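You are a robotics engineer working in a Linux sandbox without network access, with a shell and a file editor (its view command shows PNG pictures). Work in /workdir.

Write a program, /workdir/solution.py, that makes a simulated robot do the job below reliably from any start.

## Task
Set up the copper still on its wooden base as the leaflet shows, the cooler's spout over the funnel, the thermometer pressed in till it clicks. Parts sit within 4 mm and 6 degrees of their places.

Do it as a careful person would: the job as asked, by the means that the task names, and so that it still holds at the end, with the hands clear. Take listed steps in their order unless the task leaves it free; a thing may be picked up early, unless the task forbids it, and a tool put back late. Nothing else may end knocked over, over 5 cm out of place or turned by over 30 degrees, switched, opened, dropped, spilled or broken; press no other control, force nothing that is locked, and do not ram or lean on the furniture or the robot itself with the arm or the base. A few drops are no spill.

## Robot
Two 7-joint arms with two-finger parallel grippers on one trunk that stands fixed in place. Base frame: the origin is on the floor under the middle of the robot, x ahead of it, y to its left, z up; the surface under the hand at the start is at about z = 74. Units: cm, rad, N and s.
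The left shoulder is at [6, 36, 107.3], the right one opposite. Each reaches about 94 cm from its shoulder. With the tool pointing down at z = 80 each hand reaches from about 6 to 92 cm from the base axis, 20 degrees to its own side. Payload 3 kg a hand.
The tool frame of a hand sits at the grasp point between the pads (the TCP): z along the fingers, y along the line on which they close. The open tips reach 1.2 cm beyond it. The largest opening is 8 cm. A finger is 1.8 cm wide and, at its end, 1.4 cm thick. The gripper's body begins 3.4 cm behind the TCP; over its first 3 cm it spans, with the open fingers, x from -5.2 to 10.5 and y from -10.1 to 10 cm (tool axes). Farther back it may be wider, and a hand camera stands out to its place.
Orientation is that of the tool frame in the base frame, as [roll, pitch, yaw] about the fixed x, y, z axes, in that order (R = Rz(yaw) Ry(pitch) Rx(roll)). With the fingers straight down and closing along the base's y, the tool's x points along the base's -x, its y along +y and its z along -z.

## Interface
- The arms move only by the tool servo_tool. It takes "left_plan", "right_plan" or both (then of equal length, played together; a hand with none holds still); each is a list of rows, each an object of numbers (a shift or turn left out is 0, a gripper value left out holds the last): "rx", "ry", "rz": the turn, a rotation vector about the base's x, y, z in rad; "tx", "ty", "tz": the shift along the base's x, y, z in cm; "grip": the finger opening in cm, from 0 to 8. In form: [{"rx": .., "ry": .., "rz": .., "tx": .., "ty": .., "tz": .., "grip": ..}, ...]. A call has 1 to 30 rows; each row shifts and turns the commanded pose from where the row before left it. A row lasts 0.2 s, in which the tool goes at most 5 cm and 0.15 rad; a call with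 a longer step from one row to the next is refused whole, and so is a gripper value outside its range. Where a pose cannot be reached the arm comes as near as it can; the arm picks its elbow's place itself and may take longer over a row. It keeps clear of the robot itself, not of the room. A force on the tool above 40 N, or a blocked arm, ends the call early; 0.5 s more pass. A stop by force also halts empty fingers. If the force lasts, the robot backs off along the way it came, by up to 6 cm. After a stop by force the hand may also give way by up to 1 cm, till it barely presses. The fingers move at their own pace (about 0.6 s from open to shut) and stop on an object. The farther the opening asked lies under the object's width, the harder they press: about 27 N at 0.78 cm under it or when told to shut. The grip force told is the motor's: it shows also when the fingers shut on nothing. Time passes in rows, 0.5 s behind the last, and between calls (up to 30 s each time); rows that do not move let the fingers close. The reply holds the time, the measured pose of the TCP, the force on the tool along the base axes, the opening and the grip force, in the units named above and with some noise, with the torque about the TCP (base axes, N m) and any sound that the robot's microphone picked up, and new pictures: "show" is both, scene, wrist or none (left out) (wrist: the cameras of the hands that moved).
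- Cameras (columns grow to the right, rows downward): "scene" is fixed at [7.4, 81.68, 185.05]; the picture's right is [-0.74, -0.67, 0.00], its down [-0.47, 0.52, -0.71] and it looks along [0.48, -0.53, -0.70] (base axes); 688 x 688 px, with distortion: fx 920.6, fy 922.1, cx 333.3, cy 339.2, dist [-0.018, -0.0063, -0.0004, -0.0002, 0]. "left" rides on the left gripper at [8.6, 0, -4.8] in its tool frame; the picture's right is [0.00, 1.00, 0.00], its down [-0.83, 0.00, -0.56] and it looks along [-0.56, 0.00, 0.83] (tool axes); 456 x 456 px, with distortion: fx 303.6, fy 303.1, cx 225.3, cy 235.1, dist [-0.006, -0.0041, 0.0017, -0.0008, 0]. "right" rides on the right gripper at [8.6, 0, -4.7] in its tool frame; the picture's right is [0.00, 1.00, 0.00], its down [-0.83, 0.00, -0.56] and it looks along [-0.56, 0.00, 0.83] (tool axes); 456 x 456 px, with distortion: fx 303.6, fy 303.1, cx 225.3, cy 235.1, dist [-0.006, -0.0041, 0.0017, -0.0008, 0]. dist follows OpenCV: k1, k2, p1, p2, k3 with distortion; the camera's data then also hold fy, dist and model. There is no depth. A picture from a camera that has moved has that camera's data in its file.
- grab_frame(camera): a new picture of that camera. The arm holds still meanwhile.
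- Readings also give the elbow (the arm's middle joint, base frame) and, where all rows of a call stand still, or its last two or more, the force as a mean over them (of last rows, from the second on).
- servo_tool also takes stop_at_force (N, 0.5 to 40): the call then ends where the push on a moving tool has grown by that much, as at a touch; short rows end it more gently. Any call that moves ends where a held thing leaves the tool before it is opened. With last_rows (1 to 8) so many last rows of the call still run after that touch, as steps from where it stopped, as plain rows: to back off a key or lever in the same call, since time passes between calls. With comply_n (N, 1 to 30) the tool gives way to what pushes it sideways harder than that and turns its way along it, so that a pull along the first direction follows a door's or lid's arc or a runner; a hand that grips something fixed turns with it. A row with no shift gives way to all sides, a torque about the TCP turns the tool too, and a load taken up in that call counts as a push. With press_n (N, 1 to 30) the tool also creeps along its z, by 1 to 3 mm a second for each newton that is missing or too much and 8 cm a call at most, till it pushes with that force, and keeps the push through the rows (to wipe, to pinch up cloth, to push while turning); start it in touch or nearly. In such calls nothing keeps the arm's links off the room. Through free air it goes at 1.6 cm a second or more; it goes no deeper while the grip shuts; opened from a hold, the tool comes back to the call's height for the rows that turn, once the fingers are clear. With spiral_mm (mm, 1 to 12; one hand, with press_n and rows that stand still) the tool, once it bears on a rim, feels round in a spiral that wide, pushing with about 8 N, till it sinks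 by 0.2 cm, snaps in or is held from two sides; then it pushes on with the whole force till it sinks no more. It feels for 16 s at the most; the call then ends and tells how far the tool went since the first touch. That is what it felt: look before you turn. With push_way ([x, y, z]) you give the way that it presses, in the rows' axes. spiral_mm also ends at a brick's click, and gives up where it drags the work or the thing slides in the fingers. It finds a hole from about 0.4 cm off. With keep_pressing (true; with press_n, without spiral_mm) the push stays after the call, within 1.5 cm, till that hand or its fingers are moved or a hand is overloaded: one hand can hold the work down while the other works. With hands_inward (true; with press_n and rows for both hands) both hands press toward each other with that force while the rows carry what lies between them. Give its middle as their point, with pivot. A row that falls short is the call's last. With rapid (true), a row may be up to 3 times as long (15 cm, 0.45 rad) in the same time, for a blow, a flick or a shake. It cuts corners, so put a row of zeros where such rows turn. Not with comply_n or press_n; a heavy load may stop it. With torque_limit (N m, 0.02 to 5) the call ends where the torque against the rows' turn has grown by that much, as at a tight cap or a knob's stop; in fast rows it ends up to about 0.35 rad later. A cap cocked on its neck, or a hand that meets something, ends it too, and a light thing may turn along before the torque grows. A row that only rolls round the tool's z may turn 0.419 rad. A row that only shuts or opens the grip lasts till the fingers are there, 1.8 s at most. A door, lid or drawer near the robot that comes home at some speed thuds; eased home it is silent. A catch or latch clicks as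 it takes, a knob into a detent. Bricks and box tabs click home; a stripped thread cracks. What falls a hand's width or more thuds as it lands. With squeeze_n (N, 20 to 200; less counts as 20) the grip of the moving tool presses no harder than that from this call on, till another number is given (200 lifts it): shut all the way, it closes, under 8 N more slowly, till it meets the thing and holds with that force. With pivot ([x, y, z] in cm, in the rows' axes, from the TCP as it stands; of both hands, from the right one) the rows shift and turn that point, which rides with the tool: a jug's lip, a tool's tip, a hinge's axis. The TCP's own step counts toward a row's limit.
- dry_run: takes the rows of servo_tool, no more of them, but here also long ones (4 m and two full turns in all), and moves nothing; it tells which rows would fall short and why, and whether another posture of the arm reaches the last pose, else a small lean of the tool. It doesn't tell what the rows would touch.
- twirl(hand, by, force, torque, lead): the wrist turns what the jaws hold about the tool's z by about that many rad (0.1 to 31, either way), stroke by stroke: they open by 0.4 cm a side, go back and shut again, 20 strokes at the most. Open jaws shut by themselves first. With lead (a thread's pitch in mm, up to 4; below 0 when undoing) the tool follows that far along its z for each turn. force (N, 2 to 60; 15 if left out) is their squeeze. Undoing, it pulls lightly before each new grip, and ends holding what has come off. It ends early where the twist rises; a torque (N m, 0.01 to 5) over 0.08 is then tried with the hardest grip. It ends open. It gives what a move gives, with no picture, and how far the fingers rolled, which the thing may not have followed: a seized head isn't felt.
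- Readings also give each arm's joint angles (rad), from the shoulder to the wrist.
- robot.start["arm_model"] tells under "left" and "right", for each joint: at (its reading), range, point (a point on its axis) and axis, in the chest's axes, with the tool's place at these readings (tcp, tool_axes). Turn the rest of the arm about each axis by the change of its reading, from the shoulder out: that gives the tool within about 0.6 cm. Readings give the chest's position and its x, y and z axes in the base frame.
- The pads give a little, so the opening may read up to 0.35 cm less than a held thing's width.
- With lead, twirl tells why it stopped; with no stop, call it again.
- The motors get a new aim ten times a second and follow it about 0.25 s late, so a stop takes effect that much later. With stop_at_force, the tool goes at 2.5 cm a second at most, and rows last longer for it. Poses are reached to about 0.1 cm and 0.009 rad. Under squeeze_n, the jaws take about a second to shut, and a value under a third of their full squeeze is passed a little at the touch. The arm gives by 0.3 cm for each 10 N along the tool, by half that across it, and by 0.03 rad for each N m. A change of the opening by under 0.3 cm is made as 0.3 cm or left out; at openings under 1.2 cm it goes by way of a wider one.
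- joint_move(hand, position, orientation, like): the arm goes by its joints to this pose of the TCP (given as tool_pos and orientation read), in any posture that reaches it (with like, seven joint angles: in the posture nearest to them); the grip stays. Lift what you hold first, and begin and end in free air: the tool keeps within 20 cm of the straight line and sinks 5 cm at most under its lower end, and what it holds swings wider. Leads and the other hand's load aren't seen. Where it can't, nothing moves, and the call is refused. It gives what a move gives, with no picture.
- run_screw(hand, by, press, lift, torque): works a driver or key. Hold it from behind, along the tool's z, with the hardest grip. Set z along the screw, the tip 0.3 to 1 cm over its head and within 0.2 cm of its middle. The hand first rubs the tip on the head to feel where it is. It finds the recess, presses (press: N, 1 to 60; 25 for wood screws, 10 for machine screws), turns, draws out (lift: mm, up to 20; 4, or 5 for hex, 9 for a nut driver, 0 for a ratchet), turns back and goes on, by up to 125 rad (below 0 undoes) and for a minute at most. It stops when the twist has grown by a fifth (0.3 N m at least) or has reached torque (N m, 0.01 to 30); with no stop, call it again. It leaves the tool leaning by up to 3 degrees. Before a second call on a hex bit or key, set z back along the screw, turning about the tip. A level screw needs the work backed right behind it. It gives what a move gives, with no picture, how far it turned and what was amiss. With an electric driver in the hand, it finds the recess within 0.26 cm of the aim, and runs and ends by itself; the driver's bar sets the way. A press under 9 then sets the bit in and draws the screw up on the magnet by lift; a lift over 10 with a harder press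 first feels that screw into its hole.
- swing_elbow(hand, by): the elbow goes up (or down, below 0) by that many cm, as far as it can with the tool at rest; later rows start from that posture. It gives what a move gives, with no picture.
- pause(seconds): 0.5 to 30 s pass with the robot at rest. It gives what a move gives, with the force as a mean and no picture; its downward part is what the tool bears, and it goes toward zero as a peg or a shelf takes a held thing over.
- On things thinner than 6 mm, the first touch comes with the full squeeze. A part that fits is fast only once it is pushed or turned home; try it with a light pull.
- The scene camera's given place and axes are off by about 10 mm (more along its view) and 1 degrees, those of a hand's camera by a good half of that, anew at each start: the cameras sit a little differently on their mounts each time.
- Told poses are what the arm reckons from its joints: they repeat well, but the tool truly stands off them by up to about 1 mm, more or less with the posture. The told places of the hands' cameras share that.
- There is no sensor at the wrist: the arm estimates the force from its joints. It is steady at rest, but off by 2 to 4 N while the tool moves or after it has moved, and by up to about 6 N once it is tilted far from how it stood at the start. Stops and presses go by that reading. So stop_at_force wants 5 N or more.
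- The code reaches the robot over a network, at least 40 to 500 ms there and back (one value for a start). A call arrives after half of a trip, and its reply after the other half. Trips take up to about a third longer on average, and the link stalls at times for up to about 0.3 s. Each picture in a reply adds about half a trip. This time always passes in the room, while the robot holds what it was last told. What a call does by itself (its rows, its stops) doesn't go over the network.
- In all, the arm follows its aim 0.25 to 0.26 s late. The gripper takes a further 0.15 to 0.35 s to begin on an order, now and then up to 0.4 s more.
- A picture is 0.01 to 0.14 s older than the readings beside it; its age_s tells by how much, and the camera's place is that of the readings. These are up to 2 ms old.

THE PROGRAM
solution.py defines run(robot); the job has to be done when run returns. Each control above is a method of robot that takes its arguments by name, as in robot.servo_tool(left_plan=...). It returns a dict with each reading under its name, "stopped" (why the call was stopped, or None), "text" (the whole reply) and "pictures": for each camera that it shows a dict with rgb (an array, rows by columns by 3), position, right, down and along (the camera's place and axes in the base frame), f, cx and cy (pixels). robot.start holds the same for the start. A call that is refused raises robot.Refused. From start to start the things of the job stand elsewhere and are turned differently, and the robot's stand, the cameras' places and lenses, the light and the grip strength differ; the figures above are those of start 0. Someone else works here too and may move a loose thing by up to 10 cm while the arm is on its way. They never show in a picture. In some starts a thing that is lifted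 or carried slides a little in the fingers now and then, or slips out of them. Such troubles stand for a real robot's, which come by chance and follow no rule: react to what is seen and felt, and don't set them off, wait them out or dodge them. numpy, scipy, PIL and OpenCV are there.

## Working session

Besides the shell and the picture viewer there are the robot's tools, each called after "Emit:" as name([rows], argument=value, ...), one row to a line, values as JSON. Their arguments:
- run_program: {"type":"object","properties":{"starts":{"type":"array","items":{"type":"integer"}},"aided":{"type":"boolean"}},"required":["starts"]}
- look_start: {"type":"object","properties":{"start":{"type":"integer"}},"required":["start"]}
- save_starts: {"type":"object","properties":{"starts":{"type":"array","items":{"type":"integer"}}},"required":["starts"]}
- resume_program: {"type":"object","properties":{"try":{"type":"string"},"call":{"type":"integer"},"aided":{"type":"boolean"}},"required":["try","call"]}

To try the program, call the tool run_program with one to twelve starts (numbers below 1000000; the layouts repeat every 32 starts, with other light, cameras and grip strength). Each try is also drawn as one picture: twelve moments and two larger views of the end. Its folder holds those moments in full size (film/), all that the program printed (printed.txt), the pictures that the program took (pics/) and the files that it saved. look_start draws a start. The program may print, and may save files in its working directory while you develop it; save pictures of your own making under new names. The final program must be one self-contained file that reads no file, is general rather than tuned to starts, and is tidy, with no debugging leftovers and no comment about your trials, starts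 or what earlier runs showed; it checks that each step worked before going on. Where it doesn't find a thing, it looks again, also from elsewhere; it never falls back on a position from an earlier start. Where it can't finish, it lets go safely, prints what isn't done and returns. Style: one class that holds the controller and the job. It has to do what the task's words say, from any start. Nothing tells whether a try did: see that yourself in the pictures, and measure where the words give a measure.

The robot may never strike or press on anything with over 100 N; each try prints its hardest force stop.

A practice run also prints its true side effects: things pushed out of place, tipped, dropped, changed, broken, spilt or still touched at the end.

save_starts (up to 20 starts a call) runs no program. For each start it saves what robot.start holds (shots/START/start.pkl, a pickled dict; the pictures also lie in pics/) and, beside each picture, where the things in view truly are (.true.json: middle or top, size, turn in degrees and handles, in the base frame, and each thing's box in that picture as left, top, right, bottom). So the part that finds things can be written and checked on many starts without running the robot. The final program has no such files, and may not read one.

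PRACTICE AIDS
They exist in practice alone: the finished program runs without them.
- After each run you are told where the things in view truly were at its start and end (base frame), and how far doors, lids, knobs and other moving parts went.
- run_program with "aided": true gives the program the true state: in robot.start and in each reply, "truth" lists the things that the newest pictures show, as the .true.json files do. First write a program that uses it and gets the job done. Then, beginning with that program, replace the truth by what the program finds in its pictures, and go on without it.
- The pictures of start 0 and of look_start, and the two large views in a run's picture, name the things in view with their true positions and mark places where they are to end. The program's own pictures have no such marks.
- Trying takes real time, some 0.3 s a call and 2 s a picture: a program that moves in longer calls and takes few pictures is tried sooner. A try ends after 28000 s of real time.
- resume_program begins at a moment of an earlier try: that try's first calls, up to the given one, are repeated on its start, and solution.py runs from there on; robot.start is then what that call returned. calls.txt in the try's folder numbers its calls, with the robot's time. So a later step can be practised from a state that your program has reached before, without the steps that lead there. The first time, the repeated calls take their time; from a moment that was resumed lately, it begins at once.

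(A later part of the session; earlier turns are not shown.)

```bash
cd /workdir/dev && cat src/30_pictures.py src/40_class.py
```

```text
# ---------------------------------------------------------------- pictures

DIRECTIONS = 8
TRUST = 0.1
EDGY, PAINTED = 0.08, 0.06


def camera_pose(picture):
    T = pose(picture["position"])
    T[:3, :3] = Rotation.from_matrix(np.array([picture[k] for k in ("right", "down", "along")]).T).as_matrix()
    return T


def make_view(picture):
    """An undistorted picture with its colour gradients."""
    lens = np.array([[picture["f"], 0, picture["cx"]], [0, picture.get("fy", picture["f"]), picture["cy"]], [0, 0, 1]])
    distortion = np.array(picture.get("dist", np.zeros(5)), float)
    rgb = cv2.undistort(np.ascontiguousarray(picture["rgb"]), lens, distortion)
    lab = cv2.cvtColor(rgb.astype(np.float32) / 255, cv2.COLOR_RGB2Lab) * np.float32([1, 1.3, 1.3])
    lab = cv2.GaussianBlur(lab, (0, 0), 0.7)
    gx, gy = cv2.Scharr(lab, -1, 1, 0, scale=1 / 32), cv2.Scharr(lab, -1, 0, 1, scale=1 / 32)
    return Record(rgb=rgb, focal=np.diag(lens)[:2], centre=lens[:2, 2], size=np.array(rgb.shape[1::-1]), gx=gx, gy=gy)


def project(view, points):
    return points[..., :2] / np.maximum(points[..., 2:], 0.1) * view.focal + view.centre


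def inside(view, pixels):
    return ((pixels > 4) & (pixels < view.size - 5)).all(-1)


def sample(image, pixels):
    """The image at a 2-D array of pixels."""
    return cv2.remap(image, pixels.astype(np.float32), None, cv2.INTER_LINEAR)


def unhidden(points, bodies):
    """Which points no body hides; the points and the (shape, pose) pairs are in the camera's frame."""
    clear = np.ones(len(points), bool)
    if not len(points):
        return clear
    rays = points[:, :2] / points[:, 2:]
    for shape, T in bodies:
        middle = apply(T, shape.middle)
        nearest = np.clip(points @ middle / (points ** 2).sum(1), 0, 1)[:, None] * points
        behind = np.flatnonzero(clear & (np.linalg.norm(nearest - middle, axis=1) < shape.radius + 0.3))
        if not len(behind):
            continue
        facing = ((inverse(T)[:3, 3] - shape.faces[:, 0]) * shape.normals).sum(1) > 1e-3
        faces = apply(T, shape.faces[facing])
        flat = faces[..., :2] / np.maximum(faces[..., 2:], 1e-3)
        faces = faces[(flat.max(1) > rays[behind].min(0)).all(1) & (flat.min(1) < rays[behind].max(0)).all(1)]
        dual = np.cross(faces[:, [1, 2, 0]], faces[:, [2, 0, 1]])
        dual /= (dual[:, 0] * faces[:, 0]).sum(1)[:, None, None] + 1e-12
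        u, v, w = np.einsum("fki,pi->kfp", dual.astype(np.float32), points[behind].astype(np.float32), optimize=True)
        clear[behind] = ~((u > 0) & (v > 0) & (w > 0) & (u + v + w > 1 + 0.15 / points[behind, 2])).any(0)
    return clear


def contour(view, shape, T, spacing):
    """Evenly spaced points on the silhouette and creases of a shape that is posed in the camera's frame, and the
    normals of these lines in the picture."""
    to_eye = inverse(T)[:3, 3] - shape.start
    front1, front2 = (to_eye * shape.side1).sum(1) > 0, (to_eye * shape.side2).sum(1) > 0
    drawn = np.flatnonzero((front1 != front2) | (shape.sharp & front1))
    a, b = apply(T, shape.start[drawn]), apply(T, shape.end[drawn])
    stroke = project(view, b) - project(view, a)
    length = np.linalg.norm(stroke, axis=1) * (np.minimum(a[:, 2], b[:, 2]) > 1.5)
    total = np.cumsum(length)
    marks = np.arange(spacing / 2, length.sum() - 1e-6, spacing)
    edge = np.searchsorted(total, marks)
    points = b[edge] + ((total[edge] - marks) / length[edge])[:, None] * (a - b)[edge]
    return points, unit(stroke[edge])[:, ::-1] * [1, -1]


def showing(view, points, normals, T, screens):
    """The part of a contour that is in the picture and not hidden, with its points in the frame T."""
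    keep = np.flatnonzero(inside(view, project(view, points)))
    keep = keep[unhidden(points[keep], screens)]
    return Record(points=apply(inverse(T), points[keep]), pixels=project(view, points[keep]), normals=normals[keep])


def edge_merit(gx, gy, normals):
    """How strong a colour gradient is along the normals, and how much (0 to 1) it looks like an edge across them."""
    nx, ny = normals[..., :1], normals[..., 1:]
    across = np.linalg.norm(gx * nx + gy * ny, axis=-1)
    merit = np.maximum(across - 1.5 * np.linalg.norm(gx * ny - gy * nx, axis=-1) - 0.4, 0)
    return across, merit / (merit + 2)


def edge_strength(view, pixels, normals, smear=(0,)):
    normals = normals.astype(np.float32)
    gx, gy = (np.mean([sample(g, pixels + shift * normals[..., ::-1] * [1, -1]) for shift in smear], axis=0)
              for g in (view.gx, view.gy))
    return edge_merit(gx, gy, normals)


def match(view, line, reach):
    """For each point of an outline: the offset along its normal to the likeliest edge, and that edge's merit."""
    offsets = np.arange(-reach - 0.5, reach + 0.51, 0.5)
    normals = line.normals[:, None]
    strength, merit = edge_strength(view, line.pixels[:, None] + offsets[:, None] * normals, normals, (-1.2, 0, 1.2))
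    before, here, after = strength[:, :-2], strength[:, 1:-1], strength[:, 2:]
    merit = merit[:, 1:-1] * (here >= before) * (here > after)
    best = np.arange(len(merit)), (merit * np.exp(-(offsets[1:-1] / reach) ** 2)).argmax(1)
    fraction = (before[best] - after[best]) / np.minimum(before[best] - 2 * here[best] + after[best], -1e-6)
    return offsets[1:-1][best[1]] + 0.25 * np.clip(fraction, -1, 1), merit[best]


def paint_maps(view, white):
    """How much (0 to 1) each pixel looks like each paint, given the table's colour in this picture."""
    colour = np.log(cv2.GaussianBlur(view.rgb.astype(np.float32), (0, 0), 0.8) + 4) - white
    tone = np.dstack([colour[..., 0] - colour[..., 1], colour[..., 2] - colour[..., 1], colour.mean(-1)])
    return {paint: np.float32((1 + (((tone - mean) / spread) ** 2).sum(-1) / 8) ** -3)
            for paint, (mean, spread) in COLOURS.items()}


def edge_maps(view):
    """For each direction: how much an edge that runs across it passes near a pixel, less the clutter there."""
    maps = []
    for angle in np.arange(DIRECTIONS) * np.pi / DIRECTIONS:
        merit = edge_merit(view.gx, view.gy, np.float32([np.cos(angle), np.sin(angle)]))[1]
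        maps.append(cv2.GaussianBlur(cv2.dilate(merit, np.ones((5, 5))), (0, 0), 1.0))
    return maps - np.mean(maps, axis=0)


def probes(view, shape, T):
    """Points of a shape, posed in the camera's frame, and for each the cue (edge direction or paint) due there."""
    points, normals = contour(view, shape, T, spacing=2.5 + 0.6 * shape.radius)
    direction = np.round(np.arctan2(normals[:, 1], normals[:, 0]) * DIRECTIONS / np.pi).astype(int) % DIRECTIONS
    spots = apply(T, shape.spots[:80])
    facing = (shape.spot_normals[:80] @ T[:3, :3].T * unit(spots)).sum(1) < -0.3
    paint = DIRECTIONS + np.searchsorted(list(COLOURS), shape.spot_paints[:80][facing])
    return np.r_[points, spots[facing]], np.r_[direction, paint]


class StillBuilder:
    """The controller and the job."""

    def __init__(self, robot):
        self.robot = robot
        self.now = dict(robot.start)
        self.camera = {hand: inverse(self.tool(hand)) @ camera_pose(robot.start["pictures"][hand]) for hand in OTHER}
        self.mount = {hand: np.eye(4) for hand in OTHER}
        self.table = TABLE_HEIGHT
        self.at = {}
        self.leaflet = np.zeros((1, 3))
        self.held = None
        self.disturbed = set()
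        self.done = []

    # ------------------------------------------------------------ moving

    def tool(self, hand):
        T = pose(self.now[hand + "_tool_pos"])
        T[:3, :3] = Rotation.from_euler("xyz", self.now[hand + "_orientation"]).as_matrix()
        return T

    def opening(self, hand):
        return self.now[hand + "_gripper_width"]

    def servo(self, hand, rows, **options):
        """Plays the rows; tells whether all of them ran."""
        reply = self.robot.servo_tool(**{hand + "_plan": rows}, **options)
        self.now.update(reply)
        if self.held:
            self.at[self.held.name] = self.tool(hand) @ self.held.grip
            if abs(self.opening(hand) - self.held.width) > 0.25 or "left the tool" in reply["text"]:
                raise Slipped
        return not reply["stopped"] and "out of reach" not in reply["text"]

    def move(self, hand, *goals, stride=4.0, grip=None, **options):
        """Goes through the goals in straight lines, halting at corners; tells whether the hand got there."""
        rows, way = [], np.zeros(3)
        for start, goal in zip((self.tool(hand), *goals), goals):
            shift, turn = difference(start, goal)
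            count = int(np.ceil(max(np.linalg.norm(shift) / stride, np.linalg.norm(turn) / 0.14, 0.01)))
            row = dict(zip(("tx", "ty", "tz", "rx", "ry", "rz"), map(float, np.r_[shift, turn] / count)))
            corner = np.linalg.norm(way) > 0.8 and unit(way) @ unit(shift) < 0.5
            rows, way = rows + [{}] * int(corner) + [row] * count, shift / count
        rows.append({})
        if grip is not None:
            rows[0] = dict(rows[0], grip=float(grip))
        while rows and self.servo(hand, rows[:30], **options):
            rows = rows[30:]
        return self.near(hand, goals[-1])

    def near(self, hand, goal):
        shift, turn = difference(self.tool(hand), goal)
        return np.linalg.norm(shift) < 0.5 and np.linalg.norm(turn) < 0.05

    def set_grip(self, hand, opening, **options):
        self.servo(hand, [{"grip": float(opening)}], **options)

    def obstacles(self, but=()):
        points = [apply(T, SHAPES[name].spots) for name, T in self.at.items() if name not in but]
        return cKDTree(np.concatenate([self.leaflet, *points]))

    @staticmethod
    def clearance(tools, balls, obstacles, floor=TABLE_HEIGHT):
        """For each tool pose, the least distance (up to 3 cm) between its balls and the obstacles."""
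        centres = np.einsum("nij,bj->nbi", tools[:, :3, :3], balls[:, :3]) + tools[:, None, :3, 3]
        gaps = np.empty(centres.shape[:2])
        for radius in set(balls[:, 3]):
            alike = balls[:, 3] == radius
            gaps[:, alike] = obstacles.query(centres[:, alike], distance_upper_bound=radius + 3)[0] - radius
        return np.minimum(gaps, centres[..., 2] - balls[:, 3] - floor).min(1).clip(max=3)

    def travel(self, hand, goal, grip=None):
        """Goes up, across and down to the goal, clear of everything. A load is carried no higher than need be."""
        start, stride = self.tool(hand), 3.0 if self.held else 4.5
        balls = np.r_[HAND_BALLS, finger_balls(self.opening(hand)), finger_balls(grip or self.opening(hand))]
        if self.held:
            spots = apply(self.held.grip, SHAPES[self.held.name].spots[:300])
            balls = np.r_[balls, np.c_[spots, np.full(len(spots), 0.2)]]
        way = blend(hand, start, goal, 0.98 * stride)
        levels = (start[2, 3] if self.held else max(start[2, 3], goal[2, 3])) + np.arange(0, 36, 1.5)
        tools = np.tile(way, (len(levels), 1, 1, 1))
        tools[..., 2, 3] = levels[:, None]
        tools = reachable(hand, tools)
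        gaps = self.clearance(tools.reshape(-1, 4, 4), balls, self.obstacles(but=[self.held.name] if self.held else []))
        blocked = gaps.reshape(len(levels), -1)[:-1] < 1.6
        needed = (blocked * np.arange(1, len(levels))[:, None]).max(0)
        needed = np.maximum.accumulate(maximum_filter1d(needed, 7)) if self.held else np.full(len(way), needed.max())
        goals = tools[needed, np.arange(len(way))][::2]
        return self.move(hand, *goals[int(needed[0] == 0):], goal, stride=stride, grip=grip)

    def park(self, hand):
        rest = tool_pose((48, 42 * SIDE[hand], self.table + 30))
        if not self.near(hand, rest):
            self.travel(hand, rest, grip=8)

    def observe(self, hand, point, distance, yaw=0.0, tilt=0.0):
        """Takes a picture of the point, from that distance or as near to it as there is room for the hand."""
        self.park(OTHER[hand])
        T = tool_pose((0, 0, 0), yaw, tilt)
        tools = reachable(hand, np.array([pose(point - apply(T @ self.camera[hand], (0, 0, distance + more))) @ T
                                          for more in range(0, 30, 3)]))
        roomy = self.clearance(tools, np.r_[HAND_BALLS, finger_balls(8)], self.obstacles()) > 2.5
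        self.travel(hand, tools[roomy.argmax() if roomy.any() else -1], grip=8)
        return self.look(hand)

    # ------------------------------------------------------------ seeing

    def look(self, hand):
        view = make_view(self.robot.grab_frame(camera=hand)["pictures"][hand])
        view.hand, view.paints, view.edges = hand, None, None
        view.tool = self.tool(hand)
        view.told = view.tool @ self.camera[hand]
        view.robot = [(PALM, self.tool(OTHER[hand]))]
        for each, tool in ((hand, view.tool), (OTHER[hand], self.tool(OTHER[hand]))):
            view.robot += [(FINGER, tool @ spin(turn) @ pose((0, self.opening(each) / 2, 0))) for turn in (0, np.pi)]
        view.slack = np.eye(4)
        return view

    def from_camera(self, view):
        """What takes the base frame into the view's camera frame."""
        return inverse(view.told @ self.mount[view.hand] @ view.slack)

    def screens(self, view, but=()):
        """The bodies that may hide something in this view, in the camera's frame."""
        into = self.from_camera(view)
        things = [(SHAPES[name], T) for name, T in self.at.items() if name not in but]
        return [(shape, into @ T) for shape, T in view.robot + things]

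    def trace(self, view, name, spacing=4.0):
        """What shows of a thing's outline. Of the part in the hand it is the one seen when it was taken."""
        T, screens = self.from_camera(view) @ self.at[name], self.screens(view, [name])
        if self.held and self.held.name == name:
            return showing(view, apply(T, self.held.outline.points), self.held.outline.normals, T, screens)
        shape = SOCKET if name == "coil" and name in self.done else SHAPES[name]
        return showing(view, *contour(view, shape, T, spacing), T, [*screens, (shape, T)])

    def paints(self, view):
        if view.paints is None:
            top = lattice(*(np.arange(low + 6, high - 4, 1.5) for low, high in WORK_AREA), self.table)
            top = apply(self.from_camera(view), top)
            top = top[inside(view, project(view, top))]
            top = top[unhidden(top, self.screens(view))]
            image = np.log(view.rgb.astype(np.float32) + 4)
            colours = sample(image, project(view, top)[:, None])[:, 0] if len(top) > 20 else image.reshape(-1, 3)
            grey = np.ptp(colours, axis=1) < max(0.22, np.percentile(np.ptp(colours, axis=1), 10))
            view.paints = paint_maps(view, np.median(colours[grey], axis=0))
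        return view.paints

    def evidence(self, views, name):
        """How well the views bear out a thing's pose: its share of outline on edges, the match of its colours,
        and the length of outline in view (in samples)."""
        hits, colours = [], []
        shape = SHAPES[name]
        for view in views:
            line = self.trace(view, name)
            if len(line.pixels) < 8:
                continue
            offset, merit = match(view, line, 1.5)
            hits.append((np.abs(offset) < 1.2) & (merit > 0.15))
            T = self.from_camera(view) @ self.at[name]
            spots = apply(T, shape.spots[:500])
            facing = (shape.spot_normals[:500] @ T[:3, :3].T * unit(spots)).sum(1) < -0.25
            seen = np.flatnonzero(facing & inside(view, project(view, spots)))
            seen = seen[unhidden(spots[seen], self.screens(view))]
            for paint in set(shape.spot_paints[seen]):
                pixels = project(view, spots[seen[shape.spot_paints[seen] == paint]])
                colours.append(sample(self.paints(view)[paint], pixels[:, None])[:, 0])
        if not colours:
            return Record(edges=0.0, colour=0.0, count=0)
        hits = np.concatenate(hits)
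        colour = np.average([each.mean() for each in colours], weights=np.sqrt([len(each) for each in colours]))
        return Record(edges=hits.mean(), colour=colour, count=len(hits))

    def scan(self, views, names, frame, *axes):
        """Moves the things together, on a grid of shifts and turns in `frame`, to where their outlines fit best."""
        grid = lattice(*axes)
        moves = np.tile(np.eye(4), (len(grid), 1, 1))
        moves[:, :3, :3], moves[:, :3, 3] = Rotation.from_rotvec(grid[:, 3:]).as_matrix(), grid[:, :3]
        moves = frame @ moves @ inverse(frame)
        score = -1e-3 * np.abs(grid).sum(1)
        for view in views:
            for name in names:
                line = self.trace(view, name, spacing=7)
                some = slice(0, None, len(line.points) // 160 + 1)
                points = apply(self.at[name], line.points[some])
                for k in range(0, len(grid) if len(points) else 0, 500):
                    into = self.from_camera(view) @ moves[k:k + 500]
                    pixels = project(view, points @ into[:, :3, :3].transpose(0, 2, 1) + into[:, None, :3, 3])
                    score[k:k + 500] += edge_strength(view, pixels, line.normals[None, some])[1].sum(1) * some.step
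        for name in names:
            self.at[name] = moves[score.argmax()] @ self.at[name]

    def fit(self, views, freedom, reaches=(3, 2, 1.5), mount=0.0):
        """Robust least squares of outlines against edges. `freedom` gives for each thing a frame and how far
        (six standard deviations) it may shift and turn in it; `mount` lets the camera's mounting change, too."""
        names, hand = list(freedom), views[0].hand
        cameras = np.outer([0.03 * (len(views) > 1)] * len(views) + [mount], [1, 1, 1, 0.02, 0.02, 0.02])
        spread = np.r_[[freedom[name][1] for name in names], cameras].ravel() + 1e-5
        before, mounted = {name: self.at[name] for name in names}, self.mount[hand]
        total = np.zeros(len(spread))
        for view in views:
            view.slack = np.eye(4)
        for reach in reaches:
            slopes, offsets, merits = [np.zeros((0, len(spread)))], [[]], [[]]
            for j, view in enumerate(views):
                into = self.from_camera(view)
                for i, name in enumerate(names):
                    line = self.trace(view, name)
                    if len(line.points) < 5:
                        continue
                    points = apply(into @ self.at[name], line.points)
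                    pull = line.normals * view.focal / points[:, 2:]
                    pull = np.c_[pull, -(pull * points[:, :2]).sum(1) / points[:, 2]]
                    frame = into @ freedom[name][0]
                    own = pull @ frame[:3, :3]
                    slope = np.zeros((len(points), len(spread) // 6, 6))
                    slope[:, i] = np.c_[own, np.cross(apply(inverse(frame), points), own)]
                    slope[:, len(names) + j] = slope[:, -1] = -np.c_[pull, np.cross(points, pull)]
                    slopes.append(slope.reshape(len(points), -1))
                    offset, merit = match(view, line, reach)
                    offsets.append(offset)
                    merits.append(merit)
            slope, offset, merit = np.concatenate(slopes) * spread, np.concatenate(offsets), np.concatenate(merits)
            change = np.zeros(len(spread))
            for _ in range(6):
                weight = TRUST * merit / (1 + ((offset - slope @ change) / (0.3 * reach)) ** 2)
                change = np.linalg.solve(slope.T * weight @ slope + np.eye(len(spread)),
                                         slope.T @ (weight * offset) - total / spread)
            total += change * spread
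            steps = [pose(x[:3], x[3:]) for x in total.reshape(-1, 6)]
            for name, moved in zip(names, steps):
                self.at[name] = freedom[name][0] @ moved @ inverse(freedom[name][0]) @ before[name]
            for view, moved in zip(views, steps[len(names):]):
                view.slack = moved
            self.mount[hand] = mounted @ steps[-1]

    def standing(self, name, shift=1.0):
        """The freedom of a thing that stays on what it rests on."""
        return pose(self.at[name][:3, 3]), (shift, shift, 0, 0, 0, 0.2 * (name in KEYED or lean(self.at[name]) > 0.1))

    def snap_to(self, views, names, span, pitch=0.2, turn=0.0):
        """Finds things that stand together within `span` and `turn` of where they are thought to be."""
        shifts = np.arange(-span, span + 1e-6, pitch)
        turns = np.arange(-turn, turn + 1e-6, pitch / SHAPES[names[0]].radius) if turn else 0
        self.scan(views, names, pose(self.at[names[0]][:3, 3]), shifts, shifts, 0, 0, 0, turns)
        self.fit(views, {name: self.standing(name) for name in names})

    def find_turn(self, views, name):
        """Finds which way a round thing with a spout, posts or a winding is turned."""
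        if name not in ("cooler", "stove", "coil"):
            return
        start, scores = self.at[name], {}
        for turn in np.arange(0, 2 * np.pi / KEYED[name], 0.07):
            scores[turn] = 0
            for view in views:
                T = self.from_camera(view) @ start @ spin(turn)
                line = showing(view, *contour(view, SHAPES[name], T, 2.5), T, [(SHAPES[name], T)])
                if len(line.pixels):
                    scores[turn] += (edge_strength(view, line.pixels[None], line.normals[None])[1] - 0.2).sum()
        self.at[name] = start @ spin(max(scores, key=scores.get))

    def cues(self, view, bare):
        """A stack of maps, one for each edge direction and each paint, blank where known things are, but for their
        plain faces of the paints in `bare`; the last map tells where it isn't blank."""
        taken = np.ones(view.rgb.shape[:2], np.uint8)
        taken[2:-2, 2:-2] = 0
        screens = self.screens(view)
        for shape, T in screens:
            facing = ((inverse(T)[:3, 3] - shape.faces[:, 0]) * shape.normals).sum(1) > 0
            faces = apply(T, shape.faces[facing & ~np.isin(shape.paints, list(bare))])
            for corners in project(view, faces[faces[..., 2].min(1) > 1]).round().astype(np.int32):
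                cv2.fillConvexPoly(taken, corners, 1)
            if shape.paints[0] in bare:
                column, row = showing(view, *contour(view, shape, T, 2), T, screens).pixels.round().astype(int).T
                taken[row, column] = 1
        free = 1 - cv2.dilate(taken, np.ones((5, 5)))
        if view.edges is None:
            view.edges = edge_maps(view)
        return np.array([*view.edges, *self.paints(view).values(), np.ones_like(free)], np.float32) * free

    def candidates(self, views, members, turns, grid, count, bare=""):
        """Of these turns at these places, the poses in which edges and colours suit a group of (name, relative pose)
        best."""
        cues, first = [self.cues(view, bare) for view in views], SHAPES[members[0][0]]
        main = DIRECTIONS + np.argmax([(first.spot_paints == paint).sum() for paint in COLOURS])
        signs = np.zeros((3, len(grid)))
        for view, maps in zip(views, cues):
            pixels = project(view, apply(self.from_camera(view), grid + [0, 0, 2]))[:, None]
            for sign, image in zip(signs, (maps[:DIRECTIONS].max(0), maps[main], maps[-1])):
                sign += sample(cv2.blur(image, (int(9 * first.radius),) * 2), pixels)[:, 0]
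        grid = grid[(signs[:2] > np.outer((EDGY, PAINTED), signs[2] + 0.1)).all(0)]
        tiles = np.floor((grid - grid.min(0, initial=np.inf)) / 12) @ [1, 100, 0]
        sums = np.zeros((4, len(turns), len(grid)), np.float32)
        for view, maps in zip(views, cues):
            into = self.from_camera(view)
            places = apply(into, grid)
            for tile in set(tiles[inside(view, project(view, places))]):
                cells = np.flatnonzero(tiles == tile)
                shifts, middle = np.float32(places[cells] - places[cells].mean(0)), into @ pose(grid[cells].mean(0))
                for k, turn in enumerate(turns):
                    points, kinds = map(np.concatenate, zip(*(
                        probes(view, SHAPES[name], middle @ turn @ T) for name, T in members)))
                    x, y, z = np.float32(points).T[..., None] + shifts.T[:, None]
                    column, row = (np.int32(np.clip(u / z * focal + centre + 0.5, 0, size - 1)) for u, focal, centre, size
                                   in zip((x, y), *np.float32([view.focal, view.centre, view.size])))
                    index = row * view.size[0] + column
                    sorts = np.float32([kinds < DIRECTIONS, kinds >= DIRECTIONS])
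                    sums[:, k, cells] += np.r_[sorts @ maps.take(index + kinds[:, None] * maps[0].size),
                                               sorts @ maps[-1].take(index)]
        edges, colour = sums[:2] / (sums[2:] + 25)
        score, found = np.maximum(edges, 0) * (np.minimum(colour, 0.5) + 0.05), []
        while len(found) < count and score.max(initial=0) > 0.02:
            k, best = np.unravel_index(score.argmax(), score.shape)
            found.append(pose(grid[best]) @ turns[k])
            alike = np.linalg.norm((turns - turns[k])[:, :3, :3], axis=(1, 2)) < 0.7
            score[np.ix_(alike, np.linalg.norm(grid - grid[best], axis=1) < 2)] = 0
        return found

    def search(self, views, name):
        """Looks for a standing thing, with what it holds, all over the table; tells whether it was found."""
        members = {name: np.eye(4), **{each: T for each, T in RACKS.get(name, {}).items() if each not in self.disturbed}}
        known, best, places = self.at, 0.4, {}
        others = self.at = {each: T for each, T in known.items() if each not in members}
        swept = name in ("base", *RACKS)
        turns = np.array([spin(yaw) for yaw in np.arange(0, 2 * np.pi, 1 / SHAPES[name].radius if swept else 7)])
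        grid = lattice(*(np.arange(*ends, 0.6) for ends in WORK_AREA), self.table)
        for T in self.candidates(views, list(members.items()), turns, grid, count=3):
            self.at = {**others, **{each: T @ relative for each, relative in members.items()}}
            self.snap_to(views, list(members), span=0.8, turn=0.08 * swept)
            for each in members:
                self.find_turn(views, each)
            self.fit(views, {each: self.standing(each) for each in members})
            proof = [self.evidence(views, each) for each in members]
            score = np.mean([p.edges * min(p.colour / 0.4, 1) * min(p.count / 40, 1) for p in proof])
            if score > best:
                best, places = score, self.at
        self.at = places or known
        return bool(places)

    def tumbling(self, name):
        """The freedom of a thing that may lie anyhow."""
        middle = self.at[name] @ pose(SHAPES[name].middle)
        return middle, (1, 1, 1, 0.2, 0.2, 0.2 * (name in KEYED))

    def locate(self, views, name, point, guesses=()):
        """Looks for a part that may lie anyhow near the point, or as guessed; tells whether it was found."""
        known, trials, span = self.at, [], np.arange(-9, 9.1, 0.6)
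        self.at = {each: T for each, T in known.items() if each != name}
        grid = point + lattice(span, span, (0, 0.6, 1.3, 2, 2.9))
        for T in [*guesses, *self.candidates(views, [(name, np.eye(4))], any_way_up(name), grid, count=20, bare="do")]:
            self.at[name] = T
            self.fit(views, {name: self.tumbling(name)}, reaches=(6, 5, 4, 3, 2))
            self.find_turn(views, name)
            self.fit(views, {name: self.tumbling(name)}, reaches=(3, 2, 1.5))
            proof = self.evidence(views, name)
            if proof.edges * min(proof.colour / 0.4, proof.count / 100, 1) > 0.5:
                trials.append(((proof.edges - 0.3) * proof.colour * np.sqrt(proof.count), self.at[name]))
        self.at = known
        if trials:
            self.at[name] = max(trials, key=lambda trial: trial[0])[1]
        return bool(trials)
```

```bash
cd /workdir/dev && cat src/50_survey.py src/60_work.py src/90_run.py
```

```text
    # ------------------------------------------------------------ getting to know the table

    def overview(self, hand, x, y):
        return self.observe(hand, np.array([x, y, self.table]), 42)

    def calibrate(self, hand, first):
        """Finds how the camera sits on its hand from several views of the base; returns those views."""
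        views, seen, base = [first], [], self.at["base"]
        middle = apply(base, (0, 1, 3))
        for yaw, tilt in ((-0.6, 0.0), (0.1, 0.45), (0.75, 0.05), (0.0, -0.3)):
            views.append(self.observe(hand, middle, 30, bearing(hand, middle) + yaw * SIDE[hand], tilt))
        for view in views:
            self.at["base"], span = base, np.arange(-3, 3.1, 0.3)
            self.scan([view], ["base"], base, span, span, np.arange(-1.8, 1.9, 0.6), 0, 0, (-0.03, 0, 0.03))
            self.fit([view], {"base": (base, (1, 1, 1, 0.02, 0.02, 0.05))}, reaches=(5, 3, 2))
            if self.evidence([view], "base").edges > 0.45:
                points = self.trace(view, "base", spacing=40).points
                seen.append((view, points, project(view, apply(self.from_camera(view) @ self.at["base"], points))))

        def unpack(x):
            return pose(x[:3], x[3:6]), pose((*x[6:8], 0)) @ base @ spin(x[8])

        def errors(x):
            mount, T = unpack(x)
            return np.concatenate([(project(view, apply(inverse(view.told @ mount) @ T, points)) - pixels).ravel()
                                   for view, points, pixels in seen] + [x[:3], 50 * x[3:6]])

        self.at["base"] = base
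        if len(seen) < 4:
            return []
        self.mount[hand], self.at["base"] = unpack(least_squares(errors, np.zeros(9), loss="soft_l1").x)
        views = [view for view, _, _ in seen]
        self.fit(views, {"base": self.standing("base")}, reaches=(3, 2, 1.5, 1.5), mount=0.3)
        return views if min(self.evidence([view], "base").edges for view in views) > 0.4 else []

    def survey(self):
        """Calibrates both cameras and finds everything."""
        close, wide = {}, []
        self.park("right")
        for hand, y in (("right", -14), ("left", 22)):
            for shift in (0, 8, -8, 16):
                first = self.overview(hand, 74, y - shift * SIDE[hand])
                known = "base" in self.at and not shift
                close[hand] = (known or self.search([first], "base")) and self.calibrate(hand, first)
                if close[hand]:
                    break
            else:
                raise GiveUp("the base isn't in sight")
            wide += [first, self.overview(hand, 76, y + 14 * SIDE[hand])]
            close[hand].append(wide[-1])
        for name in LOOSE:
            self.search(wide, name)
        for hand, views in close.items():
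            self.fit(views, {name: self.standing(name, 0.2) for name in self.at}, reaches=(2, 1.5), mount=0.2)
        for name in LOOSE:
            if name not in self.at:
                self.hunt(name)
        far = max(apply(self.at[name], SHAPES[name].spots)[:, 0].max() for name in ("base", "cooler", "coil"))
        y, z = np.mgrid[-45:8:1.0, 0:28:1.0].reshape(2, -1)
        self.leaflet = np.c_[far + 2 + 0.4 * z, self.at["base"][1, 3] + y, self.table + z]

    def study(self, point):
        """Views of a place from three sides."""
        hand = "left" if point[1] > 0 else "right"
        return [self.observe(hand, point + [0, 0, 2], 26, bearing(hand, point) + yaw) for yaw in (-0.8, 0, 0.8)]

    def hunt(self, name):
        """Looks for a thing where it was last, then ever farther from there."""
        last = apply(self.at.get(name, self.at["base"]), SHAPES[name].middle)
        places = lattice((61, 78, 95), np.arange(-46, 60, 17), self.table)
        places = [np.r_[last[:2], self.table], *sorted(places, key=lambda place: np.linalg.norm(place - last))]
        if name not in STEPS:
            if any(self.search(self.study(place), name) for place in places):
                return
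        else:
            self.disturbed.add(name)
            if self.find_on_seat(name, last) or any(self.find_fallen(name, place) for place in places):
                return
        raise GiveUp(f"the {name} isn't in sight")

    def find_fallen(self, name, place):
        """Looks for a part round a place on the table; tells whether it was found."""
        views = self.study(place)
        if not self.locate(views, name, place):
            return False
        middle = np.r_[apply(self.at[name], SHAPES[name].middle)[:2], self.table]
        if np.linalg.norm(middle - place) > 5:
            views = self.study(middle)
            if not self.locate(views, name, middle, [self.at[name]]):
                return False
        self.settle(views, name)
        return True

    def find_on_seat(self, name, last):
        """Looks for a part that was last near its seat in and on that seat; tells whether it was found."""
        if any(each not in ("base", *self.done) for each in SUPPORTS[name]):
            return False
        seat = self.seat(name)
        if np.linalg.norm((last - seat[:3, 3])[:2]) > 6:
            return False
        views = self.study(apply(seat, SHAPES[name].middle))
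        guesses = [raised(seat, height) @ pose(turn=(*tip, 0)) for height in (0, 0.5, STEPS[name].depth)
                   for tip in ((0, 0), (0.25, 0), (-0.25, 0), (0, 0.25), (0, -0.25))]
        found = self.locate(views, name, seat[:3, 3], guesses)
        if found:
            self.settle(views, name)
        return found

    def settle(self, views, name):
        """Takes a part that has been found nearly upright to stand upright."""
        if lean(self.at[name]) < 0.06:
            self.at[name] = upright(self.at[name])
            if self.at[name][2, 3] < self.table + 0.3:
                self.at[name][2, 3] = self.table
            self.fit(views, {name: self.standing(name)})

    # ------------------------------------------------------------ choosing a grip

    def seat(self, name):
        """Where a part is to sit, judged by what it rests on."""
        part = STEPS[name]
        if name == "pipe":
            start, end = apply(self.at["dome"], (0, 0, 8.6)), apply(self.at["coil"], (0, 0, 11.2))
            way = end - start
            return pose((start + end) / 2 - [0, 0, 3.2], (0, 0, np.arctan2(way[1], way[0])))
        return pose(apply(self.at[part.on], part.seat), (0, 0, heading(self.at["base"])))

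    def crowding(self, tools, width, obstacles):
        """What it costs to come so near the obstacles, with the fingers open round a part."""
        fingers = finger_balls(min(width + GAPE, 8))
        whole, cost = np.r_[HAND_BALLS, fingers], 0
        for poses, balls, margin in ((tools, HAND_BALLS, 2.0), (tools, fingers, 1.0), (backed(tools, 3.5), whole, 2.0),
                                     (raised(backed(tools, 5), 4), whole, 1.5), (raised(tools, 4), whole, 1.0)):
            gap = self.clearance(poses, balls, obstacles)
            cost = cost + 3 * np.maximum(margin - gap, 0) ** 2 + IMPOSSIBLE * (gap < 0.1 * margin)
        return cost

    def fouling(self, name, tools, width):
        """What it costs to come so near the part itself with the hand, and with more of the fingers than the pads."""
        own = cKDTree(apply(self.at[name], SHAPES[name].spots))
        hand, fingers = (self.clearance(tools, balls, own, floor=0) for balls in (HAND_BALLS, finger_balls(width + GAPE)))
        return 3 * np.maximum(1 - hand, 0) ** 2 + IMPOSSIBLE * ((hand < 0.1) | (fingers < 0.4))

    def berths(self, name, obstacles):
        """Where a part may be taken next, best first: to its seat, to stand in its rack or on the table, or to lie
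        handier. Each is a set of poses of one height and lean, with what each costs."""
        part, now = STEPS[name], self.at[name]
        turns = np.array([spin(turn) for turn in np.linspace(0, 2 * np.pi, part.folds or 36, endpoint=False)])
        if lean(now) < 0.35 or name in RACK_OF:
            yield Record(kind="seat", poses=self.seat(name) @ turns, costs=np.zeros(len(turns)), rise=part.depth + 2)
        if name in RACK_OF:
            stand = self.at[RACK_OF[name]] @ RACKS[RACK_OF[name]][name]
            yield Record(kind="rack", poses=stand @ turns, costs=np.full(len(turns), 12), rise=4)
        spots = lattice(np.arange(62, 81, 4.5), np.arange(-42, 52, 4.5), self.table)
        room = obstacles.query(spots + [0, 0, 3])[0] - SHAPES[name].radius
        costs = 0.1 * np.maximum(10 - room, 0) ** 2 + IMPOSSIBLE * (room < 2.5)
        costs += 0.05 * np.linalg.norm(spots - now[:3, 3], axis=1) + 0.1 * np.abs(spots[:, 1] - self.seat(name)[1, 3])
        best = costs.argsort()[:12]
        places = np.array([pose(spot, (0, 0, yaw)) for spot in spots[best] for yaw in np.arange(18) * np.pi / 9])
        costs = np.repeat(costs[best], 18)
        twists = upper_side(now) + (np.arange(6) * np.pi / 3 if now[2, 2] < -0.95 else np.zeros(1))
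        for tip in (0, 0.2, 0.4, 0.55) * (name not in RACK_OF):
            poses = places @ resting(name, pose(turn=(0, -tip, 0)) @ spin(-twists[0]))
            yield Record(kind="table", poses=poses, costs=costs + 12 + 30 * tip ** 2, rise=4)
        for twist, more in product((np.pi / 2, -np.pi / 2) if name == "pipe" else twists, (0, 0.25)):
            poses = places @ resting(name, pose(turn=(0, -LYING.get(name, np.pi / 2) - more, 0)) @ spin(-twist))
            ahead = np.array([tool_pose(apply(T, (0, 0, part.grip)) + [0, 0, 1], np.arctan2(T[1, 2], T[0, 2]), -0.8)
                              for T in poses])
            next_time = np.minimum(*(strain(hand, ahead, 5) for hand in OTHER)) + self.crowding(ahead, 3, obstacles)
            yield Record(kind="table", poses=poses, costs=costs + 35 + 20 * more + next_time, rise=4)

    def plan(self, name):
        """The hand, its pose in the part's frame, and the berth that suit both ends of the way best."""
        now, obstacles, best = self.at[name], self.obstacles(but=[name]), Record(cost=IMPOSSIBLE, hand=None)
        berths = list(self.berths(name, obstacles))
        for family, hand in product(grips_for(name, now), OTHER):
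            take = family.awkward + strain(hand, now @ family.tools, 5) + 1.5 * (hand != STEPS[name].hand)
            grips, take = family.tools[take < best.cost], take[take < best.cost]
            take += self.crowding(now @ grips, family.width, obstacles) + self.fouling(name, now @ grips, family.width)
            for berth in berths:
                above = self.clearance(berth.poses[0] @ grips, HAND_BALLS, cKDTree([[0, 0, 0]])) > 0.2
                usable = np.flatnonzero(above & (take + berth.costs.min() < best.cost))
                tools = berth.poses[:, None] @ grips[usable]
                least = berth.costs[:, None] + take[usable] + strain(hand, tools, berth.rise)
                for batch in np.split(least.argsort(axis=None), range(400, 16000, 400)):
                    if not len(batch) or least.flat[batch[0]] > best.cost:
                        break
                    cost = least.flat[batch] + self.crowding(tools.reshape(-1, 4, 4)[batch], family.width, obstacles)
                    if cost.min() < best.cost:
                        place, grip = np.unravel_index(batch[cost.argmin()], least.shape)
                        best = Record(cost=cost.min(), hand=hand, grip=grips[usable[grip]], width=family.width,
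                                      kind=berth.kind, goal=berth.poses[place])
        if not best.hand:
            raise GiveUp(f"there is no way to grip the {name}")
        return best

    # ------------------------------------------------------------ keeping track of the part in the hand

    def learn(self, view, name, T):
        """The edges along a part's fitted outline as the view shows them, as points of the frame T."""
        line = self.trace(view, name, spacing=3)
        offset, merit = match(view, line, 2)
        points = apply(self.from_camera(view) @ self.at[name], line.points)
        points[:, :2] += offset[:, None] * line.normals * points[:, 2:] / view.focal
        points = apply(inverse(self.from_camera(view) @ T), points)
        return Record(points=points[merit > 0.25], normals=line.normals[merit > 0.25])

    def agreement(self, view):
        """The share of the held part's edges that are just where they are expected."""
        line = self.trace(view, self.held.name)
        if len(line.points) < 15:
            return 0.0
        offset, merit = match(view, line, 1.5)
        return np.mean(np.exp(-(offset / 0.6) ** 2) * (merit > 0.12))

    def track(self, shoved=False):
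        """Follows the held part if it has slid between the pads, or has been shoved by them as they closed."""
        held, name = self.held, self.held.name
        view = self.look(held.hand)
        start = self.at[name] = held.home if shoved else view.tool @ held.grip
        frame = view.tool @ pose(turn=(0, np.arctan2(-view.tool[2, 0], -view.tool[2, 2]), 0))
        sink = np.arange(-0.4, 1.8, 0.04)
        guesses = (0, (0, 0, 0, 0, 0, 0)), (0.02, (0, 0, sink, 0, (-0.03, 0, 0.03), 0)), (
            0.12, (np.arange(-0.9, 0.91, 0.06), 0, sink[::2], 0, np.arange(-0.32, 0.33, 0.04), 0))
        freedom = 0.03, 0.03, 0.05, 0.005, 0.01, 0.015
        if shoved:
            turns = np.arange(-0.15, 0.151, 0.01) if STEPS[name].folds or lean(start) > 0.1 else 0
            guesses = [(0, (0, np.arange(-0.6, 0.61, 0.03), 0, 0, 0, turns))]
            freedom = 0.03, 0.1, 0.01, 0.004, 0.004, 0.02
        trials = [(self.agreement(view) + 0.05, start)]
        for handicap, grid in guesses:
            if max(score for score, _ in trials) < 0.7 - 3 * handicap or shoved:
                self.at[name] = start
                self.scan([view], [name], frame, *grid)
                self.fit([view], {name: (frame, freedom)}, reaches=(4, 3, 2, 1.5, 1))
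                trials.append((self.agreement(view) - handicap, self.at[name]))
        self.at[name] = max(trials, key=lambda trial: trial[0])[1]
        held.grip = inverse(view.tool) @ self.at[name]
        return view

    # ------------------------------------------------------------ taking a part and setting it down

    def confirm(self, view, name, span):
        """Fits a thing at rest anew; tells whether the view bears it out."""
        before = self.at[name]
        self.snap_to([view], [name], span, pitch=0.15 if span > 0.5 else 0.05,
                     turn=0.06 * (name in ("pipe", "cooler") or lean(before) > 0.1))
        proof = self.evidence([view], name)
        if proof.edges * min(proof.colour / 0.2, 1) > 0.33:
            return True
        self.at[name] = before
        return False

    def pick(self, name, plan):
        """Takes the part up; tells whether it is in the hand."""
        hand, thought = plan.hand, self.at[name]
        self.park(OTHER[hand])
        self.travel(hand, reachable(hand, raised(backed(thought @ plan.grip, 5), 4)), grip=8)
        if not self.confirm(self.look(hand), name, span=2.4):
            return False
        home = self.at[name]
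        if np.linalg.norm(home[:3, 3] - thought[:3, 3]) > 0.8:
            return False
        there = (self.move(hand, backed(home @ plan.grip, 3.5), grip=min(plan.width + GAPE, 8))
                 and self.move(hand, home @ plan.grip, stride=1.0, stop_at_force=10))
        view = self.look(hand)
        if not (there and self.confirm(view, name, span=0.3)):
            self.withdraw(hand)
            return False
        self.disturbed.add(name)
        self.held = Record(name=name, hand=hand, width=plan.width, home=home, grip=inverse(view.tool) @ home,
                           outline=self.learn(view, name, home))
        self.set_grip(hand, 0)
        self.track(shoved=True)
        self.move(hand, raised(self.tool(hand), 3), stride=1.0)
        return True

    def carry_to(self, T, height):
        """The tool pose that holds the part this high over the pose T."""
        return raised(T, height) @ inverse(self.held.grip)

    def aim(self, name):
        """Looks at the held part and at what it is to rest on; returns its seat."""
        view = self.track()
        supports = [each for each in SUPPORTS[name] if each != "base"]
        if supports:
            self.fit([view], {each: self.standing(each, 0.1) for each in supports})
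        return self.seat(name)

    def lower(self, goal, enough):
        """Goes straight down, giving way to the side that the part is guided to, and feels round for the way in
        where it bears on a rim. Tells whether it ends less than `enough` over the goal."""
        name, hand = self.held.name, self.held.hand
        for _ in range(5):
            before = self.at[name][:3, 3]
            self.move(hand, raised(self.tool(hand), goal[2, 3] - 0.4 - before[2]), stride=0.15, stop_at_force=8)
            self.track()
            if self.at[name][2, 3] - goal[2, 3] < enough:
                return True
            moved = self.at[name][:3, 3] - before
            if np.linalg.norm(moved[:2]) < 0.05 or moved[2] > -0.08:
                break
            self.move(hand, pose((*np.clip(moved[:2], -0.2, 0.2), 0)) @ self.tool(hand))
        self.servo(hand, [{}] * 3, press_n=7, spiral_mm=4, push_way=[0, 0, -1])
        self.track()
        return self.at[name][2, 3] - goal[2, 3] < enough

    def put(self, name, goal):
        """Lowers the held part into its seat and lets go; tells whether it felt seated."""
        part, hand = STEPS[name], self.held.hand
        turn = inverse(self.seat(name)) @ goal
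        for _ in range(3 * self.travel(hand, self.carry_to(goal, part.depth + 2))):
            for gap in (1.0, 0.5):
                goal = self.aim(name) @ turn
                self.move(hand, self.carry_to(goal, part.depth + gap))
            if name == "thermometer":
                seated = self.lower(goal, 1.7) and self.press_home(hand)
            else:
                seated = self.lower(goal, 0.25)
            if seated:
                self.release()
                return True
            self.move(hand, raised(self.tool(hand), goal[2, 3] + part.depth + 1.2 - self.at[name][2, 3]), stride=1.0)
        self.set_down(self.held.home)
        return False

    def set_down(self, goal):
        """Sets the held part down on the table or in its rack."""
        hand = self.held.hand
        self.travel(hand, self.carry_to(goal, 3))
        self.track()
        self.move(hand, self.carry_to(goal, 2.5))
        self.lower(goal, 0.25 if self.held.name in RACK_OF and lean(goal) < 0.1 else 1.0)
        self.release()

    def press_home(self, hand):
        """Pushes straight down, a little more each time, till the catch is heard; then eases off."""
        before, start, clicked, pushed = self.now[hand + "_force"][2], self.tool(hand), False, 0.0
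        while not clicked and pushed < 4.5 and self.now[hand + "_force"][2] - before < 28:
            ran = self.servo(hand, [{"tz": -0.12}] * 2 + [{}])
            clicked, pushed = any(sound in self.now["text"] for sound in ("snap", "click")), pushed + 0.24
            if not ran:
                break
        self.servo(hand, [{"tz": (pushed - start[2, 3] + self.tool(hand)[2, 3]) / 2}] * 2 + [{}])
        return clicked

    def release(self):
        held, self.held = self.held, None
        self.set_grip(held.hand, min(held.width + GAPE, 8))
        self.withdraw(held.hand)

    def abandon(self):
        """Takes the hand away from a part that has left the fingers, or that they hold amiss."""
        hand, self.held = self.held.hand, None
        self.now.update(self.robot.pause(seconds=1.5))
        if self.opening(hand) > 0.2:
            self.set_grip(hand, min(self.opening(hand) + GAPE, 8))
        self.withdraw(hand)

    def withdraw(self, hand):
        clear = backed(self.tool(hand), 3.5)
        self.move(hand, reachable(hand, clear), reachable(hand, raised(backed(clear, 3), 2)), stride=2.0)
        self.set_grip(hand, 8)

    def sits(self, name, hand):
        """Whether the picture shows the part on its seat."""
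        view = self.look(hand)
        self.at[name] = pose(self.seat(name)[:3, 3], (0, 0, heading(self.at[name])))
        self.done.append(name)
        if not self.confirm(view, name, span=0.2):
            self.done.remove(name)
        return name in self.done

    def in_place(self, name):
        """Whether the pose that a part was found in is that of its seat."""
        if any(each not in ("base", *self.done) for each in SUPPORTS[name]):
            return False
        off, folds = inverse(self.seat(name)) @ self.at[name], STEPS[name].folds
        turn = abs(wrap(heading(off), 2 * np.pi / folds)) if folds else 0
        return np.linalg.norm(off[:3, 3]) < 0.3 and max(lean(off), turn) < 0.08

    # ------------------------------------------------------------ the job

    def refresh(self, name):
        """Looks over the part's surroundings, and finds again whatever has been moved there; tells if any was."""
        x, y = self.at[name][:2, 3]
        hand = STEPS[name].hand if abs(y) < 20 else "left" if y > 0 else "right"
        view, moved = self.overview(hand, np.clip(x, 68, 80), np.clip(y, -28, 34)), False
        for thing in (*LOOSE, *self.disturbed.intersection(RACK_OF)):
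            if thing not in self.done:
                proof = self.evidence([view], thing)
                if proof.count > 40 and proof.edges < 0.35:
                    moved = True
                    if thing in self.disturbed or not self.search([view], thing):
                        self.hunt(thing)
        return moved

    def inspect(self):
        """Looks the still over, and finds again any part that is no longer where it was put."""
        middle = apply(self.at["base"], (0, 1, 11))
        views = [self.observe(hand, middle, 36, bearing(hand, middle), 0.3) for hand in OTHER]
        for name in list(self.done):
            proof = self.evidence(views, name)
            if proof.count > 60 and proof.edges < 0.3:
                self.done.remove(name)
                self.recover(name)

    def recover(self, name):
        self.hunt(name)
        if self.in_place(name):
            self.done.append(name)

    def try_step(self, name):
        """Takes the part to its seat or, if it has fallen, to where it is handier."""
        self.refresh(name)
        plan = self.plan(name)
        try:
            if not self.pick(name, plan):
                if self.refresh(name):
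                    return
            elif plan.kind != "seat":
                self.set_down(plan.goal)
            elif self.put(name, plan.goal) and self.sits(name, plan.hand):
                return
        except Slipped:
            self.abandon()
            self.recover(name)
            self.inspect()
        else:
            self.recover(name)

    def missing(self):
        return [name for name in STEPS if name not in self.done]

    def run(self):
        tries = Counter()
        try:
            self.survey()
            while self.missing():
                name = self.missing()[0]
                tries[name] += 1
                if tries[name] > 8:
                    raise GiveUp(f"the {name} doesn't go into its place")
                self.try_step(name)
                if not self.missing():
                    self.inspect()
        except (GiveUp, self.robot.Refused) as reason:
            print(f"Not finished: {reason}. Not in place: {', '.join(self.missing())}.")
            if self.held:
                self.set_down(self.held.home)
        for hand in OTHER:
            self.park(hand)


def run(robot):
    StillBuilder(robot).run()
```

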